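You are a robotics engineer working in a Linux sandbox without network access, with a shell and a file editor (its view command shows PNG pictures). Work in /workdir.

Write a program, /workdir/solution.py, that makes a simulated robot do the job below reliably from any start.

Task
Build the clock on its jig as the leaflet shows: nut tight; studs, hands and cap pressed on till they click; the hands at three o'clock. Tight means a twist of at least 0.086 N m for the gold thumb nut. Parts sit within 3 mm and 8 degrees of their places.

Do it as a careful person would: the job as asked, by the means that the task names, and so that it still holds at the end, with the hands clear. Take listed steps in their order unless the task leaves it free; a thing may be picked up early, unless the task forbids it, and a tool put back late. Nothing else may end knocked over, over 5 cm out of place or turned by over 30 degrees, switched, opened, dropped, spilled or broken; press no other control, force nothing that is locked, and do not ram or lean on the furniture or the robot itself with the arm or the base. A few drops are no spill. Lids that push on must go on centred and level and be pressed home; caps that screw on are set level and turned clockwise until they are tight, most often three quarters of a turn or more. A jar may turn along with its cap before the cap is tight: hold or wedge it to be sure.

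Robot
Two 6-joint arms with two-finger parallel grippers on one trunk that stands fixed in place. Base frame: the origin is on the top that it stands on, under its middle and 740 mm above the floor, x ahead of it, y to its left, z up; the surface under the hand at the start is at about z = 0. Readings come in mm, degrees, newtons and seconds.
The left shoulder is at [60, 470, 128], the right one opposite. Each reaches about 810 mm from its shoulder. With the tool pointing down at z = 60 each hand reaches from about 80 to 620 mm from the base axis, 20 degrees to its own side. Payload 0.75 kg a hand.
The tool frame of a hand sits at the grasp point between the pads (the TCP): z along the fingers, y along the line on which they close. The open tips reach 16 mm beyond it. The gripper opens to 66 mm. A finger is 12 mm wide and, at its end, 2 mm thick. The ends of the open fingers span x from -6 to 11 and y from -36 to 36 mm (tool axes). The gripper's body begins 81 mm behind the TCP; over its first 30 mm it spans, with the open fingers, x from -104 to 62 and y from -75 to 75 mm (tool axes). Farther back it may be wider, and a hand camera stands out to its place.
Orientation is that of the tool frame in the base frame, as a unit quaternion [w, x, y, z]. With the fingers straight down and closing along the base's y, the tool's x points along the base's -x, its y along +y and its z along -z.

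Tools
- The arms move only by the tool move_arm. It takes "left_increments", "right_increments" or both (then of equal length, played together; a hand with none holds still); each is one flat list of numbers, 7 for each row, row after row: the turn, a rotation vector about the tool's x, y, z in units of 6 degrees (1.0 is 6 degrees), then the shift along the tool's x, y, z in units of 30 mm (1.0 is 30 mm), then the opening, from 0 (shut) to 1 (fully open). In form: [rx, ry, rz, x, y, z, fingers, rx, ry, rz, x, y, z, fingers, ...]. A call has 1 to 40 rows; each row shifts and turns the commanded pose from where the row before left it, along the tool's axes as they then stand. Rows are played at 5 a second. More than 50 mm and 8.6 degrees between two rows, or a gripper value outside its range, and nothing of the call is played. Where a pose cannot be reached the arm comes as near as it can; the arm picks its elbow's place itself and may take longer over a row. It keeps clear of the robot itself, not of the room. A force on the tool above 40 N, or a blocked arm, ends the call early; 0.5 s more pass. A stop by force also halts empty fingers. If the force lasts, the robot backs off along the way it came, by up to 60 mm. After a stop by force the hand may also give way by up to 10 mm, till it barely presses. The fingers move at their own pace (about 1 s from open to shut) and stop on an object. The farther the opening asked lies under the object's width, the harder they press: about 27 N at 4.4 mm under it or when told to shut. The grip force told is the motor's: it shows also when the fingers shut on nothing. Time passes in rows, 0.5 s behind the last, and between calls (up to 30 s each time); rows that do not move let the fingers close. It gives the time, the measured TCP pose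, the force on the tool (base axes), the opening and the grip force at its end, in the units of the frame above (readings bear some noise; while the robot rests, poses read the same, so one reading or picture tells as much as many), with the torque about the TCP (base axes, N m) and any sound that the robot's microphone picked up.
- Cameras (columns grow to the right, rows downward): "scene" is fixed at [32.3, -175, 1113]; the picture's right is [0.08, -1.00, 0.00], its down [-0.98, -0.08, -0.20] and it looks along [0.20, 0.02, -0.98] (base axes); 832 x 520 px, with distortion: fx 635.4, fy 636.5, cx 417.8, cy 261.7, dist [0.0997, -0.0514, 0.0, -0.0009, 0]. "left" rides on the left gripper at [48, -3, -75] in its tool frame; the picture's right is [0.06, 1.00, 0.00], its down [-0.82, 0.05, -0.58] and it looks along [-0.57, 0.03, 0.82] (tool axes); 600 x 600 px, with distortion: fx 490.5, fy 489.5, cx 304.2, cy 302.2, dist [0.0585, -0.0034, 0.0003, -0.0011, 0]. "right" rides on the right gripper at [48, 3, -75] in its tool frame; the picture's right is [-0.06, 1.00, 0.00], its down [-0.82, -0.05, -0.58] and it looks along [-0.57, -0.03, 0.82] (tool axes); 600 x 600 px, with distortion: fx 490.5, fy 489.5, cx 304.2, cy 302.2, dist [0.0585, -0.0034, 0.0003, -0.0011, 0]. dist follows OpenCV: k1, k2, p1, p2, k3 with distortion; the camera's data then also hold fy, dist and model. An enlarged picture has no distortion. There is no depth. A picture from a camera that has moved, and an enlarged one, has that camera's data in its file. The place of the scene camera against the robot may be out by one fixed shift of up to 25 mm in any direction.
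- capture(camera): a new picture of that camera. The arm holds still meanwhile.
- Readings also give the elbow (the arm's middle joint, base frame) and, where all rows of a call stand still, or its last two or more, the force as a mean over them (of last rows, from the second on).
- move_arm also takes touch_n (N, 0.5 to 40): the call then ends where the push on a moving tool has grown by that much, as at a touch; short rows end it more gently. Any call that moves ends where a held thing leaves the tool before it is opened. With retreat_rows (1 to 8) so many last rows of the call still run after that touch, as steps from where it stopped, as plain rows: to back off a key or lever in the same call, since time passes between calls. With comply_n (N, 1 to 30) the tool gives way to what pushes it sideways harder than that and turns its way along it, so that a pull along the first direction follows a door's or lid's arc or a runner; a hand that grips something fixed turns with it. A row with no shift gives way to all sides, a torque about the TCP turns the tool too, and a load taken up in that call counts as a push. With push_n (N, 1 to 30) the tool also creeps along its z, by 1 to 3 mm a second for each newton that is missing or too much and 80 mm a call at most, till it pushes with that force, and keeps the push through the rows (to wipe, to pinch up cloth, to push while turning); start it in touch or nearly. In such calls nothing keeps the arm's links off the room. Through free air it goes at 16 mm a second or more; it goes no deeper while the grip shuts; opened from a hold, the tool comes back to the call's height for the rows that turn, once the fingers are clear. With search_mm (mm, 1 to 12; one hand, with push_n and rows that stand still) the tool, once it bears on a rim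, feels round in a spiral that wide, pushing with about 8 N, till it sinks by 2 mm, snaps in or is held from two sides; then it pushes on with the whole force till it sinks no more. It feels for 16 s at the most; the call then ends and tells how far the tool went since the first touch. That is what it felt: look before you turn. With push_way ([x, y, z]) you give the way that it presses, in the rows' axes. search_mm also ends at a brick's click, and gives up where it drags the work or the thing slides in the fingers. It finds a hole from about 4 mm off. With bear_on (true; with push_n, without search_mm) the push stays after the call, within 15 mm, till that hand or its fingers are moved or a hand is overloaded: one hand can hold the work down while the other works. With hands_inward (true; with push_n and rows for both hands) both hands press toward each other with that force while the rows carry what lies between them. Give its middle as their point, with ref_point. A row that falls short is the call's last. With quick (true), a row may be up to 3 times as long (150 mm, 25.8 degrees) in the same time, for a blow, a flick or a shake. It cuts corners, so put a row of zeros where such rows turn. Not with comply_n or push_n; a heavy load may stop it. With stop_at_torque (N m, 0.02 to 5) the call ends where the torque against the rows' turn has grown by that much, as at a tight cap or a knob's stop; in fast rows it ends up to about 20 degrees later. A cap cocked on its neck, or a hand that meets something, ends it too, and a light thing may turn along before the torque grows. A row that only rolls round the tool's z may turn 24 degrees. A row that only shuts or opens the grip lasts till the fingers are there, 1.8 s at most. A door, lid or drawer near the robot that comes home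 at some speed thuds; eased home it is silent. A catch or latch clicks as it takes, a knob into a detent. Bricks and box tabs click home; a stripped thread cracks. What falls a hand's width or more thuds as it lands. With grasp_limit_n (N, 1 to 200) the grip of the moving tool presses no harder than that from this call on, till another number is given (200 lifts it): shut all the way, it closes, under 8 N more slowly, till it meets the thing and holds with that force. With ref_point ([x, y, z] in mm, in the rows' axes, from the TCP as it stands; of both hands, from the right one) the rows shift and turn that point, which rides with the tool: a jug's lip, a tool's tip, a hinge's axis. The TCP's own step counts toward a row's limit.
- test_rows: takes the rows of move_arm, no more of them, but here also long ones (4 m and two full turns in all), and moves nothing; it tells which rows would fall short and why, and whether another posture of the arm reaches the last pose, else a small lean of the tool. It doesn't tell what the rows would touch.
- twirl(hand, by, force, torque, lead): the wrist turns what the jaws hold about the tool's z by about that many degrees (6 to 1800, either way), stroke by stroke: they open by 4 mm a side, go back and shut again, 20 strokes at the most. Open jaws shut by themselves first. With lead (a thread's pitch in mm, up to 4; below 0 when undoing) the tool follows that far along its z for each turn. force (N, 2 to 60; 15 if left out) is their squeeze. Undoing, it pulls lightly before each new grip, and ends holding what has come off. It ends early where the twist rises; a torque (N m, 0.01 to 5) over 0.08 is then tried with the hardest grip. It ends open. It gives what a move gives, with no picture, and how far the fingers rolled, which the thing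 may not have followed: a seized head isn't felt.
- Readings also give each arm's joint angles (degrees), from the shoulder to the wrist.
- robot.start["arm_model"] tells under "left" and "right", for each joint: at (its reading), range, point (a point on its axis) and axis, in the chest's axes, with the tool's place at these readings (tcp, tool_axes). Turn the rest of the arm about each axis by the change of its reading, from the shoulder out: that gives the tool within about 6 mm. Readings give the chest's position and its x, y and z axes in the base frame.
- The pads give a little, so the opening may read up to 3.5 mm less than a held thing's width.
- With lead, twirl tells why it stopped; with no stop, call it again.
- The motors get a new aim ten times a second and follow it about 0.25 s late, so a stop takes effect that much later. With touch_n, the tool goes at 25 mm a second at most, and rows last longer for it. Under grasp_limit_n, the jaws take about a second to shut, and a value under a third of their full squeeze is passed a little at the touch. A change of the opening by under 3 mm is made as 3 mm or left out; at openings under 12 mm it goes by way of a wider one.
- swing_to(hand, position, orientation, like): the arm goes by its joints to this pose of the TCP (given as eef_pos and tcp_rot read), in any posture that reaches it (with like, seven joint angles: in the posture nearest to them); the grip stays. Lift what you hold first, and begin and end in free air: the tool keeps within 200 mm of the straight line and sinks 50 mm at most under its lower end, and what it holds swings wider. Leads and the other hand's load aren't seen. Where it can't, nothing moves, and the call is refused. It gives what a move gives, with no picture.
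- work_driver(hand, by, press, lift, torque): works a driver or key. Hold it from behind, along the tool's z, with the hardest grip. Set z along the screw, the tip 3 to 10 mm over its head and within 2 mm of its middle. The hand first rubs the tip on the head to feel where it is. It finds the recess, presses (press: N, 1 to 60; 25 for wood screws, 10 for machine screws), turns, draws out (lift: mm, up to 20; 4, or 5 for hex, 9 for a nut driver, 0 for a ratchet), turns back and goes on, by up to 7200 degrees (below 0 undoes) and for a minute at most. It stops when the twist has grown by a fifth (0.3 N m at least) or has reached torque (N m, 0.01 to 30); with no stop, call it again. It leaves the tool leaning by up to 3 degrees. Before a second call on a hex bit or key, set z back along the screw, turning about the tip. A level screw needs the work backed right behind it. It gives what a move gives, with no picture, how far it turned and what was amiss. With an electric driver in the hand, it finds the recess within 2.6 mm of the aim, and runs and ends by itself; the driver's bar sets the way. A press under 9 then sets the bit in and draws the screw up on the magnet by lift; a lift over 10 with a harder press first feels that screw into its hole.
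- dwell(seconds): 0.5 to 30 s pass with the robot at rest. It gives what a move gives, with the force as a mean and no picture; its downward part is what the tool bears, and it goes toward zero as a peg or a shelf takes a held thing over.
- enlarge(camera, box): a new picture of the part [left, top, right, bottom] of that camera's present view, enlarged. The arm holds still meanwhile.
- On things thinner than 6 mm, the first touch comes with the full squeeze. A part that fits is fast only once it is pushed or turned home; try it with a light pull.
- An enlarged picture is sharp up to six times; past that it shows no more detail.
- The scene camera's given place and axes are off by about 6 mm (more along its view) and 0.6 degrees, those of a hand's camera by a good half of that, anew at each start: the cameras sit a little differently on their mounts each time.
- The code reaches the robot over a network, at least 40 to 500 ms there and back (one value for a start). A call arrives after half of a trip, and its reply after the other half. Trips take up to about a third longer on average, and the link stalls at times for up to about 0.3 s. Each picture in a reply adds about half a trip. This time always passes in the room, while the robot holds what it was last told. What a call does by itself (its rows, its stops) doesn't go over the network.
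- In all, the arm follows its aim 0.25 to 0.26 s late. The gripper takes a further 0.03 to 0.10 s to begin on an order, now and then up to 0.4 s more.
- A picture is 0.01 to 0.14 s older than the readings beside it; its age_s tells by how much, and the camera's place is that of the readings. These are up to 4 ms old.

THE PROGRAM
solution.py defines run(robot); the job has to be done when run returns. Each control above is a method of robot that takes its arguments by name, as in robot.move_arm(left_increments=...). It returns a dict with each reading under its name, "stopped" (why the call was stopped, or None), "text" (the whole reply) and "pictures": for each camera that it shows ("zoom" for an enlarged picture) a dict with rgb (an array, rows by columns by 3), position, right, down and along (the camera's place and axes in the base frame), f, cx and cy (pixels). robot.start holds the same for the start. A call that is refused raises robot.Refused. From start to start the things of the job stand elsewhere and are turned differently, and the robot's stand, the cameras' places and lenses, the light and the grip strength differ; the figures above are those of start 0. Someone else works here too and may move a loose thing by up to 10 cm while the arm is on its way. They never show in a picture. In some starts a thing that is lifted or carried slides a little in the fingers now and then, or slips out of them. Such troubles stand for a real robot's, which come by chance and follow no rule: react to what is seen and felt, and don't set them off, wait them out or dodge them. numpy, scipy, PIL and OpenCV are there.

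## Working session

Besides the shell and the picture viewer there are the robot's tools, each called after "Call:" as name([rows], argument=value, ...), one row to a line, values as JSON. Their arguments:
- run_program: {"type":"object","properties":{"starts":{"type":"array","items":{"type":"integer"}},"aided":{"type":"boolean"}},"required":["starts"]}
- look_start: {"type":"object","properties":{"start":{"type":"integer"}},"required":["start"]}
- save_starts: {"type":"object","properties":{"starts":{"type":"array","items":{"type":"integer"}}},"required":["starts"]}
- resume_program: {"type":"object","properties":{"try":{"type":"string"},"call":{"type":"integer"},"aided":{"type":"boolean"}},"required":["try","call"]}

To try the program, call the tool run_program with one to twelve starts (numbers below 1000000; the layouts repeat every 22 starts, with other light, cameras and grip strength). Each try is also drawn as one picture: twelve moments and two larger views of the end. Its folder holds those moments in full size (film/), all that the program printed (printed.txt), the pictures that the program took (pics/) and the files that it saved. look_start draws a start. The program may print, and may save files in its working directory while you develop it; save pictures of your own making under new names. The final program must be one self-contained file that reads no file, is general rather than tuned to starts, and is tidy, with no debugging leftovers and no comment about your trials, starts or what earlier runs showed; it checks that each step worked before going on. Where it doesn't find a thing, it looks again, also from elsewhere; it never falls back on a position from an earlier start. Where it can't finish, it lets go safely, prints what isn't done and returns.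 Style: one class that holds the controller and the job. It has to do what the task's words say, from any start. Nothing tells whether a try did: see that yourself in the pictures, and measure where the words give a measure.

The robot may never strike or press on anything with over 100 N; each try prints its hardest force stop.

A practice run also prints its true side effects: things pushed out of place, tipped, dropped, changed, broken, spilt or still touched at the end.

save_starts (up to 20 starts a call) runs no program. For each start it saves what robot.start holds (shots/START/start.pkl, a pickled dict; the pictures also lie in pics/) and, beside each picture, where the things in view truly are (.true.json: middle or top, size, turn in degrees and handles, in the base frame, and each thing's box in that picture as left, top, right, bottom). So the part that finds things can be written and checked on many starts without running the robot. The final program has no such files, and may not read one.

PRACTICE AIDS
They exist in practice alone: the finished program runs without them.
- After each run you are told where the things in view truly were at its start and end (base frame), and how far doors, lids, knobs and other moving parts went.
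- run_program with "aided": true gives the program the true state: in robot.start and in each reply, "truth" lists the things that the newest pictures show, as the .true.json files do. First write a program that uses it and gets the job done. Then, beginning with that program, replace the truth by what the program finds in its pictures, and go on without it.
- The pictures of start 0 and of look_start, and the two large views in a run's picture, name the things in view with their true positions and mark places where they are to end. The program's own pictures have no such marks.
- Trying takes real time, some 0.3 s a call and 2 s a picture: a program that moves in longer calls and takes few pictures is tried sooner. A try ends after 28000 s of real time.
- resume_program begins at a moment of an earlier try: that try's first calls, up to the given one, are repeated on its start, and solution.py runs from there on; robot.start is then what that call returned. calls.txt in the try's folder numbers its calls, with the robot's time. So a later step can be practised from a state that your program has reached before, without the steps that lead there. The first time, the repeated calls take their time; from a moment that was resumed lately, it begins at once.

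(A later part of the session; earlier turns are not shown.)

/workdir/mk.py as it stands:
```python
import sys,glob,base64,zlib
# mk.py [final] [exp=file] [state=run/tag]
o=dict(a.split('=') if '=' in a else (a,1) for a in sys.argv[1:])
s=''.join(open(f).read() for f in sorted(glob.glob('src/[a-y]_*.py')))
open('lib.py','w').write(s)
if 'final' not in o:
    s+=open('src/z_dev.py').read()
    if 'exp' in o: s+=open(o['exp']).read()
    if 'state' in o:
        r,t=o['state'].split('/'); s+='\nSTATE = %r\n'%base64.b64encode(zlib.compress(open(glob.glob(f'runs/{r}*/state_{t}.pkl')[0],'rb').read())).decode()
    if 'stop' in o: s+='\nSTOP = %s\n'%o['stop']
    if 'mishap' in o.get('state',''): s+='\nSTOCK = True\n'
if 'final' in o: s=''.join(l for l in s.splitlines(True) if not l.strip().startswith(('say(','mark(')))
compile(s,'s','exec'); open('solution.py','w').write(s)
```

View /workdir/v/a.png

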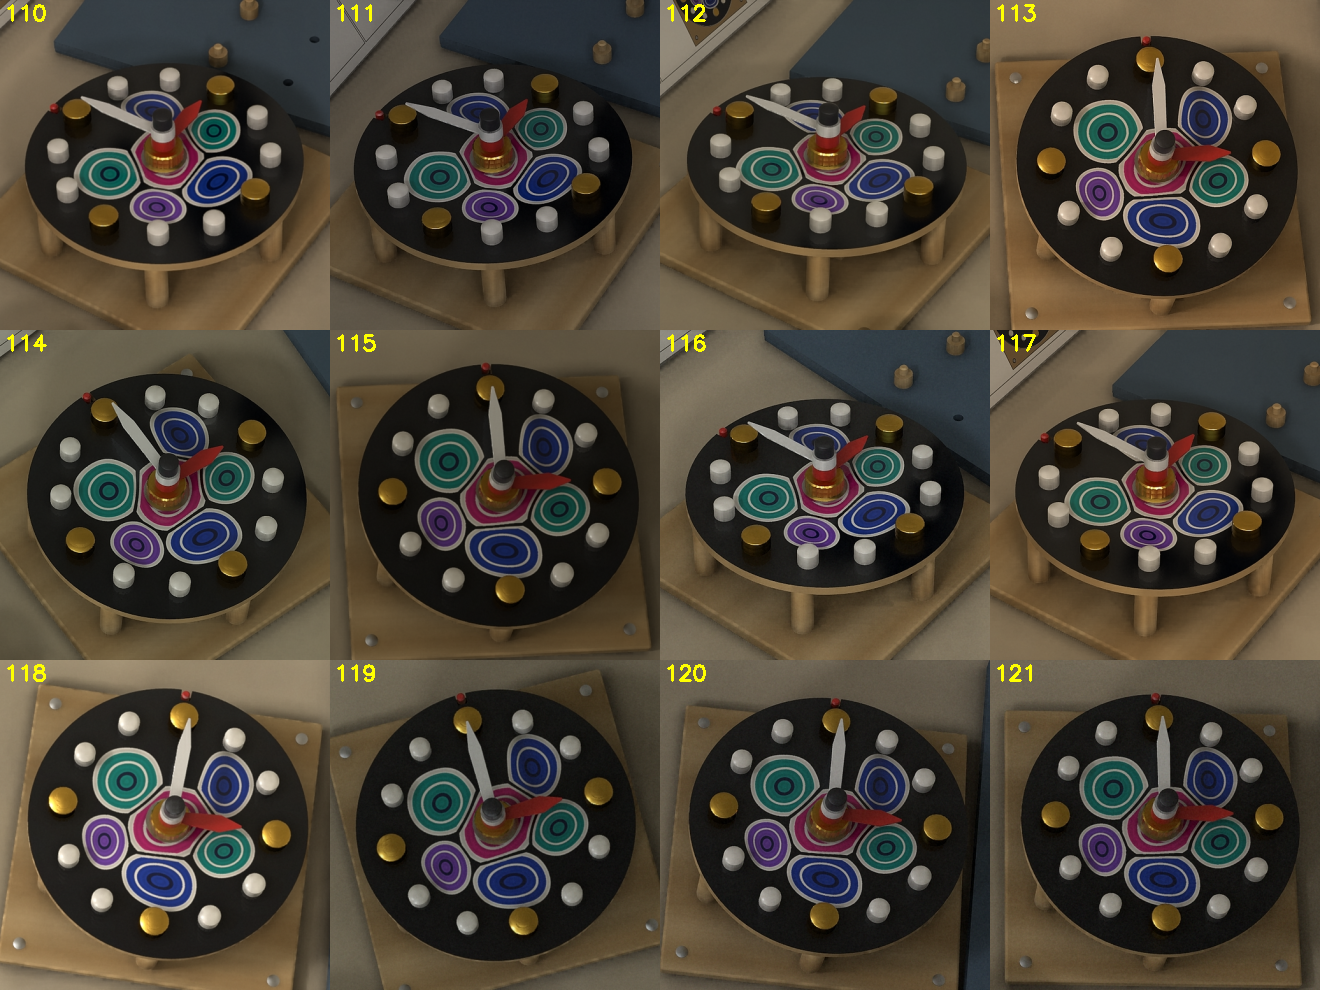

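```bash
cd /workdir && cp -r src src_v6 && python3 mk.py final && wc solution.py && sed -n 1,500p solution.py
```

```text
 1742 10779 87156 solution.py
"""Builds the puddle pour clock on its jig, in the order of its leaflet.

Things are found by fitting the outlines of their known shapes to the edges in a picture.  Every
picture of the hand's camera also corrects a model of the arm's own errors.  Units are mm, degrees
and newtons; a pose is a 4 x 4 matrix.
"""
import itertools
import re
from types import SimpleNamespace

import cv2
import numpy as np
from numpy.linalg import inv, norm
from scipy.spatial.transform import Rotation


# ---------------------------------------------------------------------------------------- poses

def turn(vector):
    return cv2.Rodrigues(np.radians(np.asarray(vector, float)))[0]


def rx(angle):
    return turn((angle, 0, 0))


def ry(angle):
    return turn((0, angle, 0))


def rz(angle):
    return turn((0, 0, angle))


def pose(rotation=np.eye(3), position=(0, 0, 0)):
    T = np.eye(4)
    T[:3, :3], T[:3, 3] = rotation, position
    return T


def shift(x=0.0, y=0.0, z=0.0):
    return pose(position=(x, y, z))


def raised(T, height):
    return shift(z=height) @ T


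def apply(T, points):
    return np.asarray(points, float) @ T[:3, :3].T + T[:3, 3]


def nudge(T, step):
    """T shifted by step[:3] and turned about its own origin by step[3:], both in the outer axes."""
    return pose(turn(step[3:6]) @ T[:3, :3], T[:3, 3] + step[:3])


def gap(A, B):
    """The step that nudges B to A."""
    return np.r_[A[:3, 3] - B[:3, 3], Rotation.from_matrix(A[:3, :3] @ B[:3, :3].T).as_rotvec(degrees=True)]


def wrap(angle):
    return (angle + 180) % 360 - 180


def heading(vector):
    return np.degrees(np.arctan2(vector[1], vector[0]))


def yaw_of(T):
    return heading(T[:2, 0])


def tilt_of(T):
    return np.degrees(np.arccos(np.clip(T[2, 2], -1, 1)))


def spread(*sigmas):
    """Covariance of a step with these standard deviations."""
    return np.diag(np.maximum(sigmas, 1e-3) ** 2)


# ------------------------------------------------------------------------------------- the arms

TIP = 16.0              # the finger tips lie this far beyond the TCP
OPEN = 66.0
UPPER_ARM = np.array([59.55, 0, 300])
FOREARM = 300.0
STRETCH = 600.0         # the wrist is taken no farther than this from the shoulder
FLANGE = pose(ry(90), (199.7, 0, 0))
JOINT_RANGE = np.array([(-175, 175), (-42, 70), (18, 178), (-175, 175), (-105, 126), (-175, 175)], float)
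WRIST_STIFFNESS = 0.115     # N m for each degree that the last joint is held back
GIVE = np.array([0.0115, 0.0115, 0.0115, 0.02, 0.02, 0])    # degrees that a joint gives for each N and mm of lever per degree
PLAY = np.array([0.1, 0.12, 0.3, 0.25, 0.4, 0.3])           # what a joint's reading may be off by after any move

# How unsure the errors of an arm are at first: the joints' zeros, their give under load, the hand's seat
# on the wrist, the foot's place on the bench, and the joints' play.
ARM_DOUBT = np.r_[0.7, 1.2, 1.2, 1.5, 2, 2, 0, 0.5, 0.5, 0.7, 0.8, 0.2, 5, 5, 5, 1, 1, 1.5, 3, 3, 4, 0.4, 0.4, 0, PLAY]

# Balls (x, y, z, radius) that cover the hand behind its fingers: the rail, the camera, the bracket, the body.
HAND = np.array([(0, 68, -80, 9), (0, -68, -80, 9), (0, 68, -92, 9), (0, -68, -92, 9), (0, 35, -87, 16), (0, -35, -87, 16),
                 (54, 12, -80, 16), (54, -12, -80, 16), (54, 0, -100, 22), (-98, 0, -110, 24), (-60, 0, -115, 22),
                 (0, 0, -125, 42), (0, 0, -195, 42)], float)
FINGERS = np.array([(slope * back, y * (33 + 0.45 * back), TIP - back, 0)
                    for slope in (0.33, -0.52) for y in (1, 0, -1) for back in range(0, 97, 12)])


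def shoulder(side):
    """side is 1 for the right arm and -1 for the left one."""
    return np.array([60.0, -470.0 * side, 128.0])


def links(q, side):
    """Poses of the six links and of the tool."""
    chain = [pose(rz(side * q[0]), shoulder(side))]
    for step in (pose(ry(q[1])), pose(ry(q[2] - 90), UPPER_ARM), pose(rx(side * q[3]), (FOREARM, 0, 0)),
                 pose(ry(q[4])), pose(rx(side * q[5])), FLANGE):
        chain.append(chain[-1] @ step)
    return chain


def jacobian(q, side):
    """The tool's step for one degree of each joint."""
    chain = links(q, side)
    axes = np.array([T[:3, k] * (1 if k == 1 else side) for T, k in zip(chain, (2, 1, 1, 0, 1, 0))])
    levers = [chain[-1][:3, 3] - T[:3, 3] for T in chain[:6]]
    return np.vstack([np.radians(np.cross(axes, levers)).T, axes.T])


def joints(T, side, bend=1):
    """Joint angles for the tool pose T; bend is the sign of the wrist's middle joint."""
    wrist = (T @ inv(FLANGE))[:3, 3] - shoulder(side)
    reach, upper = min(norm(wrist), STRETCH), norm(UPPER_ARM)
    at_shoulder, at_elbow = np.degrees(np.arccos(np.clip(
        [(upper ** 2 + reach ** 2 - FOREARM ** 2) / (2 * upper * reach),
         (upper ** 2 + FOREARM ** 2 - reach ** 2) / (2 * upper * FOREARM)], -1, 1)))
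    crank = heading(UPPER_ARM[[2, 0]])
    swing = heading(wrist)
    lift = 90 - np.degrees(np.arcsin(wrist[2] / norm(wrist))) - at_shoulder - crank
    elbow = 180 - at_elbow + crank
    R = (rz(swing) @ ry(lift + elbow - 90)).T @ T[:3, :3] @ FLANGE[:3, :3].T
    return np.array([side * swing, lift, elbow, side * heading((-bend * R[2, 0], bend * R[1, 0])),
                     bend * np.degrees(np.arccos(np.clip(R[0, 0], -1, 1))),
                     side * heading((bend * R[0, 2], bend * R[0, 1]))])


def tool_at(tips, yaw, lean=0.0, roll=0.0):
    """Tool pose with the finger tips at a point.  The camera faces along yaw; with lean 0 the fingers
    point down, with a lean below 0 they point ahead."""
    return pose(rz(yaw) @ ry(180 + lean) @ rz(roll), tips) @ shift(z=-TIP)


def backed(T, distance):
    """The tool drawn back so that its camera keeps in view what lay between the finger tips."""
    return T @ shift(x=max(0.3 * distance - 9, 0), z=-distance)


def camera_yaw(T):
    return heading(T[:2, 1]) - 90


def tips_of(T):
    return apply(T, (0, 0, TIP))


def posture(T, side, near=np.zeros(6)):
    """The joint angles for T that roll the forearm least from where it is."""
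    return min((joints(T, side, bend) for bend in (1, -1)), key=lambda q: abs(q[3] - near[3]))


def arm_error(q, side, errors):
    """The step from where the tool is read to where it truly is."""
    zero, give, hand, foot, play = errors.reshape(5, 6)
    base = pose(position=shoulder(side))
    bent = links(q + zero + play + give * jacobian(q, side)[2] / 8, side)[-1]
    return gap(nudge(base, foot) @ inv(base) @ bent @ nudge(np.eye(4), hand), links(q, side)[-1])


def trail(q, side, way):
    """How far the joints stay behind their commands, by weight and by friction against the way (-1 to 1) they go."""
    weight = (jacobian(q, side)[2] + np.cross(np.radians(jacobian(q, side)[3:].T), -115 * links(q, side)[-1][:3, 2])[:, 2])
    sag = np.array([0, 0.29, -0.3, 0, -0.12, 0]) + weight * (0, 0.175, 0, 0.2, 0.2, 0)
    return sag + way * (np.array([0.12, 0.13, 0.4, 0.18, 0.18, 0.12]) + abs(weight) * (0, 0.082, 0, 0.06, 0.06, 0))


def arm_balls(q, side):
    """Middles and radii of balls that cover the hand, the forearm and the top of the upper arm."""
    chain = links(q, side)
    middles = np.vstack([apply(chain[6], HAND[:, :3]), apply(chain[2], [(x, 0, 0) for x in (60, 140, 220)]),
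                         apply(chain[1], [(0, 35, 300), (0, -35, 300)])])
    return middles, np.r_[HAND[:, 3], 45, 35, 35, 12, 12]


def from_post(points, middle, radius, top):
    """Distances from an upright cylinder that stands on the bench."""
    out, up = norm(points[:, :2] - middle[:2], axis=1) - radius, points[:, 2] - top
    return np.where((out > 0) & (up > 0), np.hypot(out, up), np.maximum(out, up))


def from_foot(T, side):
    """How far the hand stays from the eight-sided foot of its arm, beyond what the robot keeps clear."""
    balls = np.vstack([HAND, FINGERS])
    at = apply(T, balls[:, :3])
    x, y = abs(at - shoulder(side))[:, :2].T
    beside = np.max([x, y, (x + y) / np.sqrt(2)], 0) - 116 + 0.4 * np.maximum(30 - at[:, 2], 0)
    return (np.minimum(np.maximum(beside, at[:, 2] - 92), from_post(at, shoulder(side), 75, 160)) - balls[:, 3]).min()


def from_itself(q, side):
    """How well the hand stays clear of the arm's foot and of its forearm."""
    chain = links(q, side)
    beside = apply(inv(chain[2]) @ chain[6], HAND[:11, :3])
    beside[:, 0] -= np.clip(beside[:, 0], 0, 260)
    return min(3 * from_foot(chain[6], side), (norm(beside, axis=1) - HAND[:11, 3] - 25).min())


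def from_block(points, T, half_x, half_y, top):
    return (abs(apply(inv(T), points)) - (half_x, half_y, top)).max(1)


# ------------------------------------------------------------------------------------- outlines
# An outline is an array of edge points.  A row holds the place, the edge's direction, and the mix of
# red, green, blue and warmth that grows from the edge's left to its right (zeros where either may be).
# A shape is a function that gives a thing's outline as seen from an eye in the thing's own frame.

ANY = np.zeros(4)
DARK = np.array([1, 1, 1, 0]) / 3
LIGHT = -DARK
BLACK = np.array([0.0, 0.3, 0.7, 0.0])
BLUE = np.array([0.9, 0.0, -0.4, 0.0])
GOLD = np.array([-0.55, 0.0, 0.7, 0.0])
WHITE = np.array([-1.1, 0.0, 0.6, 0.0])
RED = np.array([-0.5, 0.7, 0.0, 0.0])
WOOD = np.array([-0.5, 0.0, 0.8, 0.0])
COOL = np.array([0.0, 0.0, 0.0, 1.0])
WARM = -COOL
PALE = LIGHT + 0.3 * COOL

JIG_Z = 8.0
NEST_Z = 26.0           # floor of the jig's nest
NEST_WALL = 7.0
POST_Z = 44.0           # tops of the jig's posts
DIAL_Z = 46.0           # the dial's underside on the jig
POSTS = [rz(60 * k) @ (80.5, 0, 0) for k in range(6)]
PIN = np.array([85.0, 0, 0])
STAND_Z = 40.0          # the dial's underside on its stand
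DIAL_R, DIAL_H, HOLE_RING = 88.0, 6.0, 67.0
CASE_H, SHAFT_TOP = 16.0, 61.0
MAT_Z = 11.0
TIGHT = 0.086           # N m
THREAD = 6 * 360 + 25   # the nut runs down its thread in six turns, and then draws up

# The thin white rings of the dial's pattern: middle, half axes, turn, third harmonic in per cent.
RINGS = [(-38.98, -0.45, 10.44, 15.51, 169.8, -1.0, 1.4), (-19.08, 37.35, 8.28, 10.56, 101.4, -0.8, -2.1),
         (-13.47, -37.18, 9.80, 11.72, 26.4, -0.4, -0.1), (-0.06, -1.99, 13.35, 17.95, 43.4, 0.2, -0.5),
         (21.94, 29.34, 12.20, 13.03, 48.2, 0.0, 0.1), (28.84, -32.03, 9.76, 12.88, 93.7, -1.1, 1.8)]


def kind(radius, side, height, on_blue, colour, grip, entry, free=2.2, clicks=True, bore=0.0, blade=(), peg=0.0):
    """A small round part.  Its frame lies in the middle of its underside (a stud's peg is below that), side is
    the height of its upright wall, and a blade is given by (length, half width) along x.  Its edges show as on_blue
    against the mat and as colour elsewhere.  The finger tips hold it at the height grip.  It meets its shaft or
    hole at the height entry above its home, and may be let go below free."""
    return SimpleNamespace(**locals())


KINDS = {
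    "rubber washer": kind(13.0, 4.0, 4.0, BLACK, BLACK, -1.5, 45, 7, False, bore=4.3),
    "steel washer": kind(14.5, 1.6, 1.6, WARM + LIGHT / 2, ANY, -2.2, 35, 7, False, bore=4.3),
    "nut": kind(12.0, 9.6, 10.0, GOLD, GOLD, 2.5, 33.5, 6.2, False, bore=4.3),
    "gold stud": kind(8.9, 9.2, 12.0, GOLD, GOLD, 2.2, 5, peg=5.0),
    "pearl stud": kind(6.5, 9.3, 12.0, WHITE, PALE, 2.2, 5, peg=5.0),
    "hour hand": kind(7.5, 8.1, 8.1, RED, RED, 2.3, 22, bore=2.5, blade=((9, 3.95), (30.9, 5.66), (44.4, 0.6))),
    "minute hand": kind(7.5, 8.1, 8.1, WHITE, PALE, 2.3, 13.5, bore=1.75, blade=((9, 3.65), (43.3, 4.1), (62.4, 0.6))),
    "cap": kind(6.0, 8.7, 10.0, WARM + DARK / 2, DARK, 2.2, 5),
}

LEAFLET = [("movement", 1), ("rubber washer", 1), ("dial", 1), ("steel washer", 1), ("nut", 1), ("gold stud", 4),
           ("pearl stud", 8), ("hour hand", 1), ("minute hand", 1), ("cap", 1)]

# The big things: the heights and turns at which they are sought, how far they reach from their middles, and
# the share of their outlines that has to show in an enlarged picture.
THINGS = {"dial": SimpleNamespace(heights=[STAND_Z], yaws=range(0, 360, 5), radius=105, match=0.45),
          "jig": SimpleNamespace(heights=[0], yaws=range(-30, 31, 2), radius=125, match=0.45),
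          "mat": SimpleNamespace(heights=[0], yaws=range(-39, 40, 3), radius=170, match=0.45),
          "movement": SimpleNamespace(heights=[0, NEST_Z + NEST_WALL], yaws=range(0, 90, 6), radius=70, match=0.5)}
# Places for the left hand that are out of the scene camera's way; those for the right hand are mirrored.
ASIDES = [(420, 470, 280), (300, 380, 190), (70, 185, 150)]

# The places of the kit's mat, from its middle.
PEGS = [(30, 72, 20), (30, 18, 20)]
POCKETS = [("rubber washer", PEGS[0], 0), ("steel washer", PEGS[1], 0), ("nut", (30, -34, MAT_Z), 0),
           ("hour hand", (85, 72, MAT_Z), -90), ("minute hand", (115, -72, MAT_Z), 90), ("cap", (60, -78, MAT_Z), 0)]
POCKETS += [("pearl stud", (x, y, MAT_Z), 0) for x in (-23, -69, -115) for y in (72, 24, -24, -72)]


def line(a, b, count, colour=ANY):
    a, b = np.asarray(a, float), np.asarray(b, float)
    along = (np.arange(count)[:, None] + 0.5) / count
    return np.c_[a + along * (b - a), np.tile(np.r_[(b - a) / norm(b - a), colour], (count, 1))]


def arc(centre, radius, count, colour=ANY, start=0.0, end=360.0):
    angle = np.radians(start + (end - start) * (np.arange(count) + 0.5) / count)
    cos, sin, zero = np.cos(angle), np.sin(angle), np.zeros(count)
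    return np.c_[centre + radius * np.c_[cos, sin, zero], -sin, cos, zero, np.tile(colour, (count, 1))]


def moved(T, outline):
    return np.c_[apply(T, outline[:, :3]), outline[:, 3:6] @ T[:3, :3].T, outline[:, 6:]]


def placed(T, shape):
    return lambda eye: moved(T, shape(apply(inv(T), eye)))


def joined(shapes):
    return lambda eye: np.vstack([shape(eye) for shape in shapes])


def drum(eye, radius, low, high, colour, count=12, centre=np.zeros(3), far=True, near=True):
    """Outline of an upright cylinder: its sides, the far rim of its top and the near rim of its foot."""
    towards, out = heading(eye - centre), max(norm((eye - centre)[:2]), 1.001 * radius)
    half = np.degrees(np.arccos(radius / out))
    foot, top = centre + (0, 0, low), centre + (0, 0, high)
    left, right = (rz(towards + angle) @ (radius, 0, 0) for angle in (half, -half))
    on_side = round(count / 3 * min(2.5 * np.sqrt(out ** 2 - radius ** 2) / norm(eye - top), 1))
    on_foot = round(count * half / 90)
    parts = [line(foot + left, top + left, on_side, colour), line(top + right, foot + right, on_side, colour)]
    if far:
        parts.append(arc(top, radius, 2 * count - on_foot, colour, towards + half, towards + 360 - half))
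    if near:
        parts.append(arc(foot, radius, on_foot, colour, towards - half, towards + half))
    return np.vstack(parts)


def slab(eye, half_x, half_y, low, high, colour, count, rounding=0.0, sunk=False):
    """Outline of a flat box with rounded edges; of its top alone if its foot is sunk in something."""
    sides = []
    for k in range(4):
        R = rz(90 * k)
        out, along = (half_y, half_x) if k % 2 else (half_x, half_y)
        x, _, z = R.T @ eye
        axis = np.array([out - rounding, 0, low + rounding if x > out and not sunk else high - rounding])
        sight = heading((x - axis[0], z - axis[2]))
        edge = axis + ry(-0.3 * sight if x > out and sunk else 90 - sight) @ (rounding, 0, 0)
        sides.append(line(R @ (edge + (0, 4 - along, 0)), R @ (edge + (0, along - 4, 0)), count, colour))
    return np.vstack(sides)


def not_behind(outline, eye, centre, radius):
    """The points of an outline that a level disc doesn't hide."""
    points = outline[:, :3]
    part = (centre[2] - points[:, 2]) / (eye[2] - points[:, 2])
    crossing = points + part[:, None] * (eye - points)
    return outline[(part < 0) | (norm((crossing - centre)[:, :2], axis=1) > radius)]


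def covered(shape, discs):
    """A shape without what level discs, each given by its centre and radius, hide of it."""
    def rest(eye):
        outline = shape(eye)
        for centre, radius in discs:
            outline = not_behind(outline, eye, centre, radius)
        return outline

    return rest


def finger_outline(width):
    parts = []
    for side in (1, -1):
        mirror = np.array([1, side, 1])
        outer, near, far = (np.array([x, width / 2 + y, TIP]) for x, y in ((5, 1.86), (5, -0.1), (-5, -0.1)))
        back, flank = np.array([0.198, 0.444, -1]), np.array([-0.363, 0.102, -1])
        for a, b, count in ((outer + 28 * back, outer + back, 24), (near - (1, 0, 0), far + (1, 0, 0), 10),
                            (far + flank, far + 40 * flank, 24)):
            parts.append(line(a * mirror, b * mirror, count, side * DARK))
    return np.vstack(parts)


def finger_corners(width, side, backs=(0, 62)):
    return np.array([(x + slope * back, side * (width / 2 + y + rise * back), TIP - back) for back in backs
                     for x, slope in ((5.5, 0.198), (-5.5, -0.363)) for y, rise in ((-0.1, 0.102), (1.9, 0.444))])


def lowest(T, width):
    """Height of the lowest point of the fingers."""
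    return min(apply(T, finger_corners(width, side))[:, 2].min() for side in (1, -1))


def jig_shape(eye):
    parts = [slab(eye, 95.3, 95.3, 0, 7, WOOD, 28), drum(eye, 2.2, POST_Z + 4, POST_Z + 9.2, RED, 9, PIN, near=False)]
    parts += [arc(rz(90 * k) @ (82.5, 82.5, 8), 3.9, 12, -WOOD) for k in range(4)]
    parts += [arc(post + (0, 0, POST_Z + 0.3), 6.9, 12) for post in POSTS[1:]]
    return np.vstack(parts)


def shaft_shape(eye):
    """The movement's stepped shaft."""
    steps = ((4.25, CASE_H, 38.5, WARM), (2.7, 38.5, 47.3, COOL), (1.5, 47.3, 55.3, WARM), (0.7, 55.3, SHAFT_TOP, COOL))
    return np.vstack([arc((0, 0, low), radius, 8, colour, heading(eye) - 75, heading(eye) + 75) for radius, low, _, colour in steps]
                     + [drum(eye, radius, low, high, colour, 18, far=False, near=False) for radius, low, high, colour in steps[::2]])


def movement_shape(eye, colour=COOL + DARK, sunk=False):
    """The hanger points along x."""
    hanger = np.vstack([line((33, -10.1, 1), (47, -10.1, 1), 4, COOL), line((54.1, -3, 1), (54.1, 3, 1), 3, COOL),
                        line((47, 10.1, 1), (33, 10.1, 1), 4, COOL), arc((45, 0, 1), 3.8, 10, WARM)])
    over_case = hanger[:, :3] + (eye - hanger[:, :3]) * CASE_H / eye[2]
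    return np.vstack([slab(eye, 28, 28, 0, CASE_H, colour, 16, 3, sunk), shaft_shape(eye), hanger[abs(over_case[:, :2]).max(1) > 29]])


def held_movement_shape(eye):
    return movement_shape(eye, COOL + DARK / 4)


def nested_movement_shape(eye):
    return movement_shape(eye, COOL + DARK / 4, sunk=True)


MOVEMENT_HULLS = [np.array(list(itertools.product((-29, 29), (-29, 29), (0, CASE_H)))),
                  np.array(list(itertools.product((28, 55), (-12, 12), (0, 2))))]


def hole_place(hour):
    return rz(-30 * hour) @ (HOLE_RING, 0, DIAL_H)


def ring_outline(ring, scale, colour, count=24):
    x, y, a, b, angle, cos3, sin3 = ring

    def at(t):
        size = scale * (1 + (cos3 * np.cos(3 * t) + sin3 * np.sin(3 * t)) / 100)
        return np.c_[a * size * np.cos(t), b * size * np.sin(t), 0 * t] @ rz(angle).T + (x, y, DIAL_H)

    around = np.arange(count) * 2 * np.pi / count
    ahead = at(around + 1e-4) - at(around)
    return np.c_[at(around), ahead / norm(ahead, axis=1)[:, None], np.tile(colour, (count, 1))]


DIAL_FACE = np.vstack(
    [arc(np.array([0, 0, DIAL_H]), DIAL_R, 160, DARK, 3, 357), line((81, 3.3, DIAL_H), (88, 3.3, DIAL_H), 3, DARK),
     line((88, -3.3, DIAL_H), (81, -3.3, DIAL_H), 3, DARK)]
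    + [arc(hole_place(hour), 3.18 if hour % 3 else 4.4, 12, LIGHT) for hour in range(12)]
    + [ring_outline(ring, scale, colour) for ring in RINGS for scale, colour in ((1.06, LIGHT), (0.94, DARK))])


def dial_shape(eye):
    """The notch, at twelve o'clock, points along x."""
    return DIAL_FACE


def part_shape(name, on_mat, count=18):
    part = KINDS[name]
    colour = part.on_blue if on_mat else part.colour

    def shape(eye):
        if name == "gold stud" and not on_mat:      # its wall mirrors what is around it, but its dome doesn't
            return arc((0, 0, part.side), part.radius, 48, colour)
        outline = drum(eye, part.radius, 0, part.side, colour, count)
        if name in ("gold stud", "cap") and on_mat:
            return np.vstack([outline, arc((0, 0, part.side), part.radius, count, colour, heading(eye) - 75, heading(eye) + 75)])
        if not part.blade:
            return outline
        corners = [(x, -y, 1) for x, y in part.blade] + [(x, y, 1) for x, y in part.blade[::-1]]
        blade = np.vstack([line(corners[k], corners[k + 1], count // 2, colour) for k in (0, 1, 3, 4)])
        return np.vstack([outline[(outline[:, 0] < 6) | (outline[:, 2] > 0)], arc((0, 0, part.height), part.bore, 10, -colour),
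                          not_behind(blade, eye, (0, 0, part.height), part.radius + 1)])

    return shape


def part_hulls(name):
    """Sets of points whose hulls cover a part."""
    part = KINDS[name]
    hub = np.vstack([arc(np.array([0, 0, z]), part.radius + 0.5, 12)[:, :3] for z in (0, part.height)])
    return [hub] + [np.array([(x, side * y, 1) for x, y in ((0, 3), *part.blade) for side in (1, -1)])] * bool(part.blade)


def leaflet_shape(eye):
    """The leaflet leans back along x."""
    corners = (0, 210, 2), (0, -210, 2), (150, -210, 262), (150, 210, 262)
    return np.vstack([line(corners[k - 1], corners[k], 30, PALE) for k in range(4)])


def mat_shape(eye):
    return slab(eye, 145, 100, 0, MAT_Z, BLUE, 30)


# ------------------------------------------------------------------------------------- pictures

def new_view(picture):
    left, _, right = np.linalg.svd(np.array([picture["right"], picture["down"], picture["along"]], float).T)
    image = cv2.GaussianBlur(picture["rgb"].astype(np.float32), (0, 0), 0.9)
    image *= 170 / max(np.percentile(image, 95), 85)
    warmth = 60 * np.log((image[..., 0] + 15) / (image[..., 2] + 15))       # hardly changed by shadows
    return SimpleNamespace(
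        image=np.dstack([image, warmth]), camera=pose(left @ right, picture["position"]),
```

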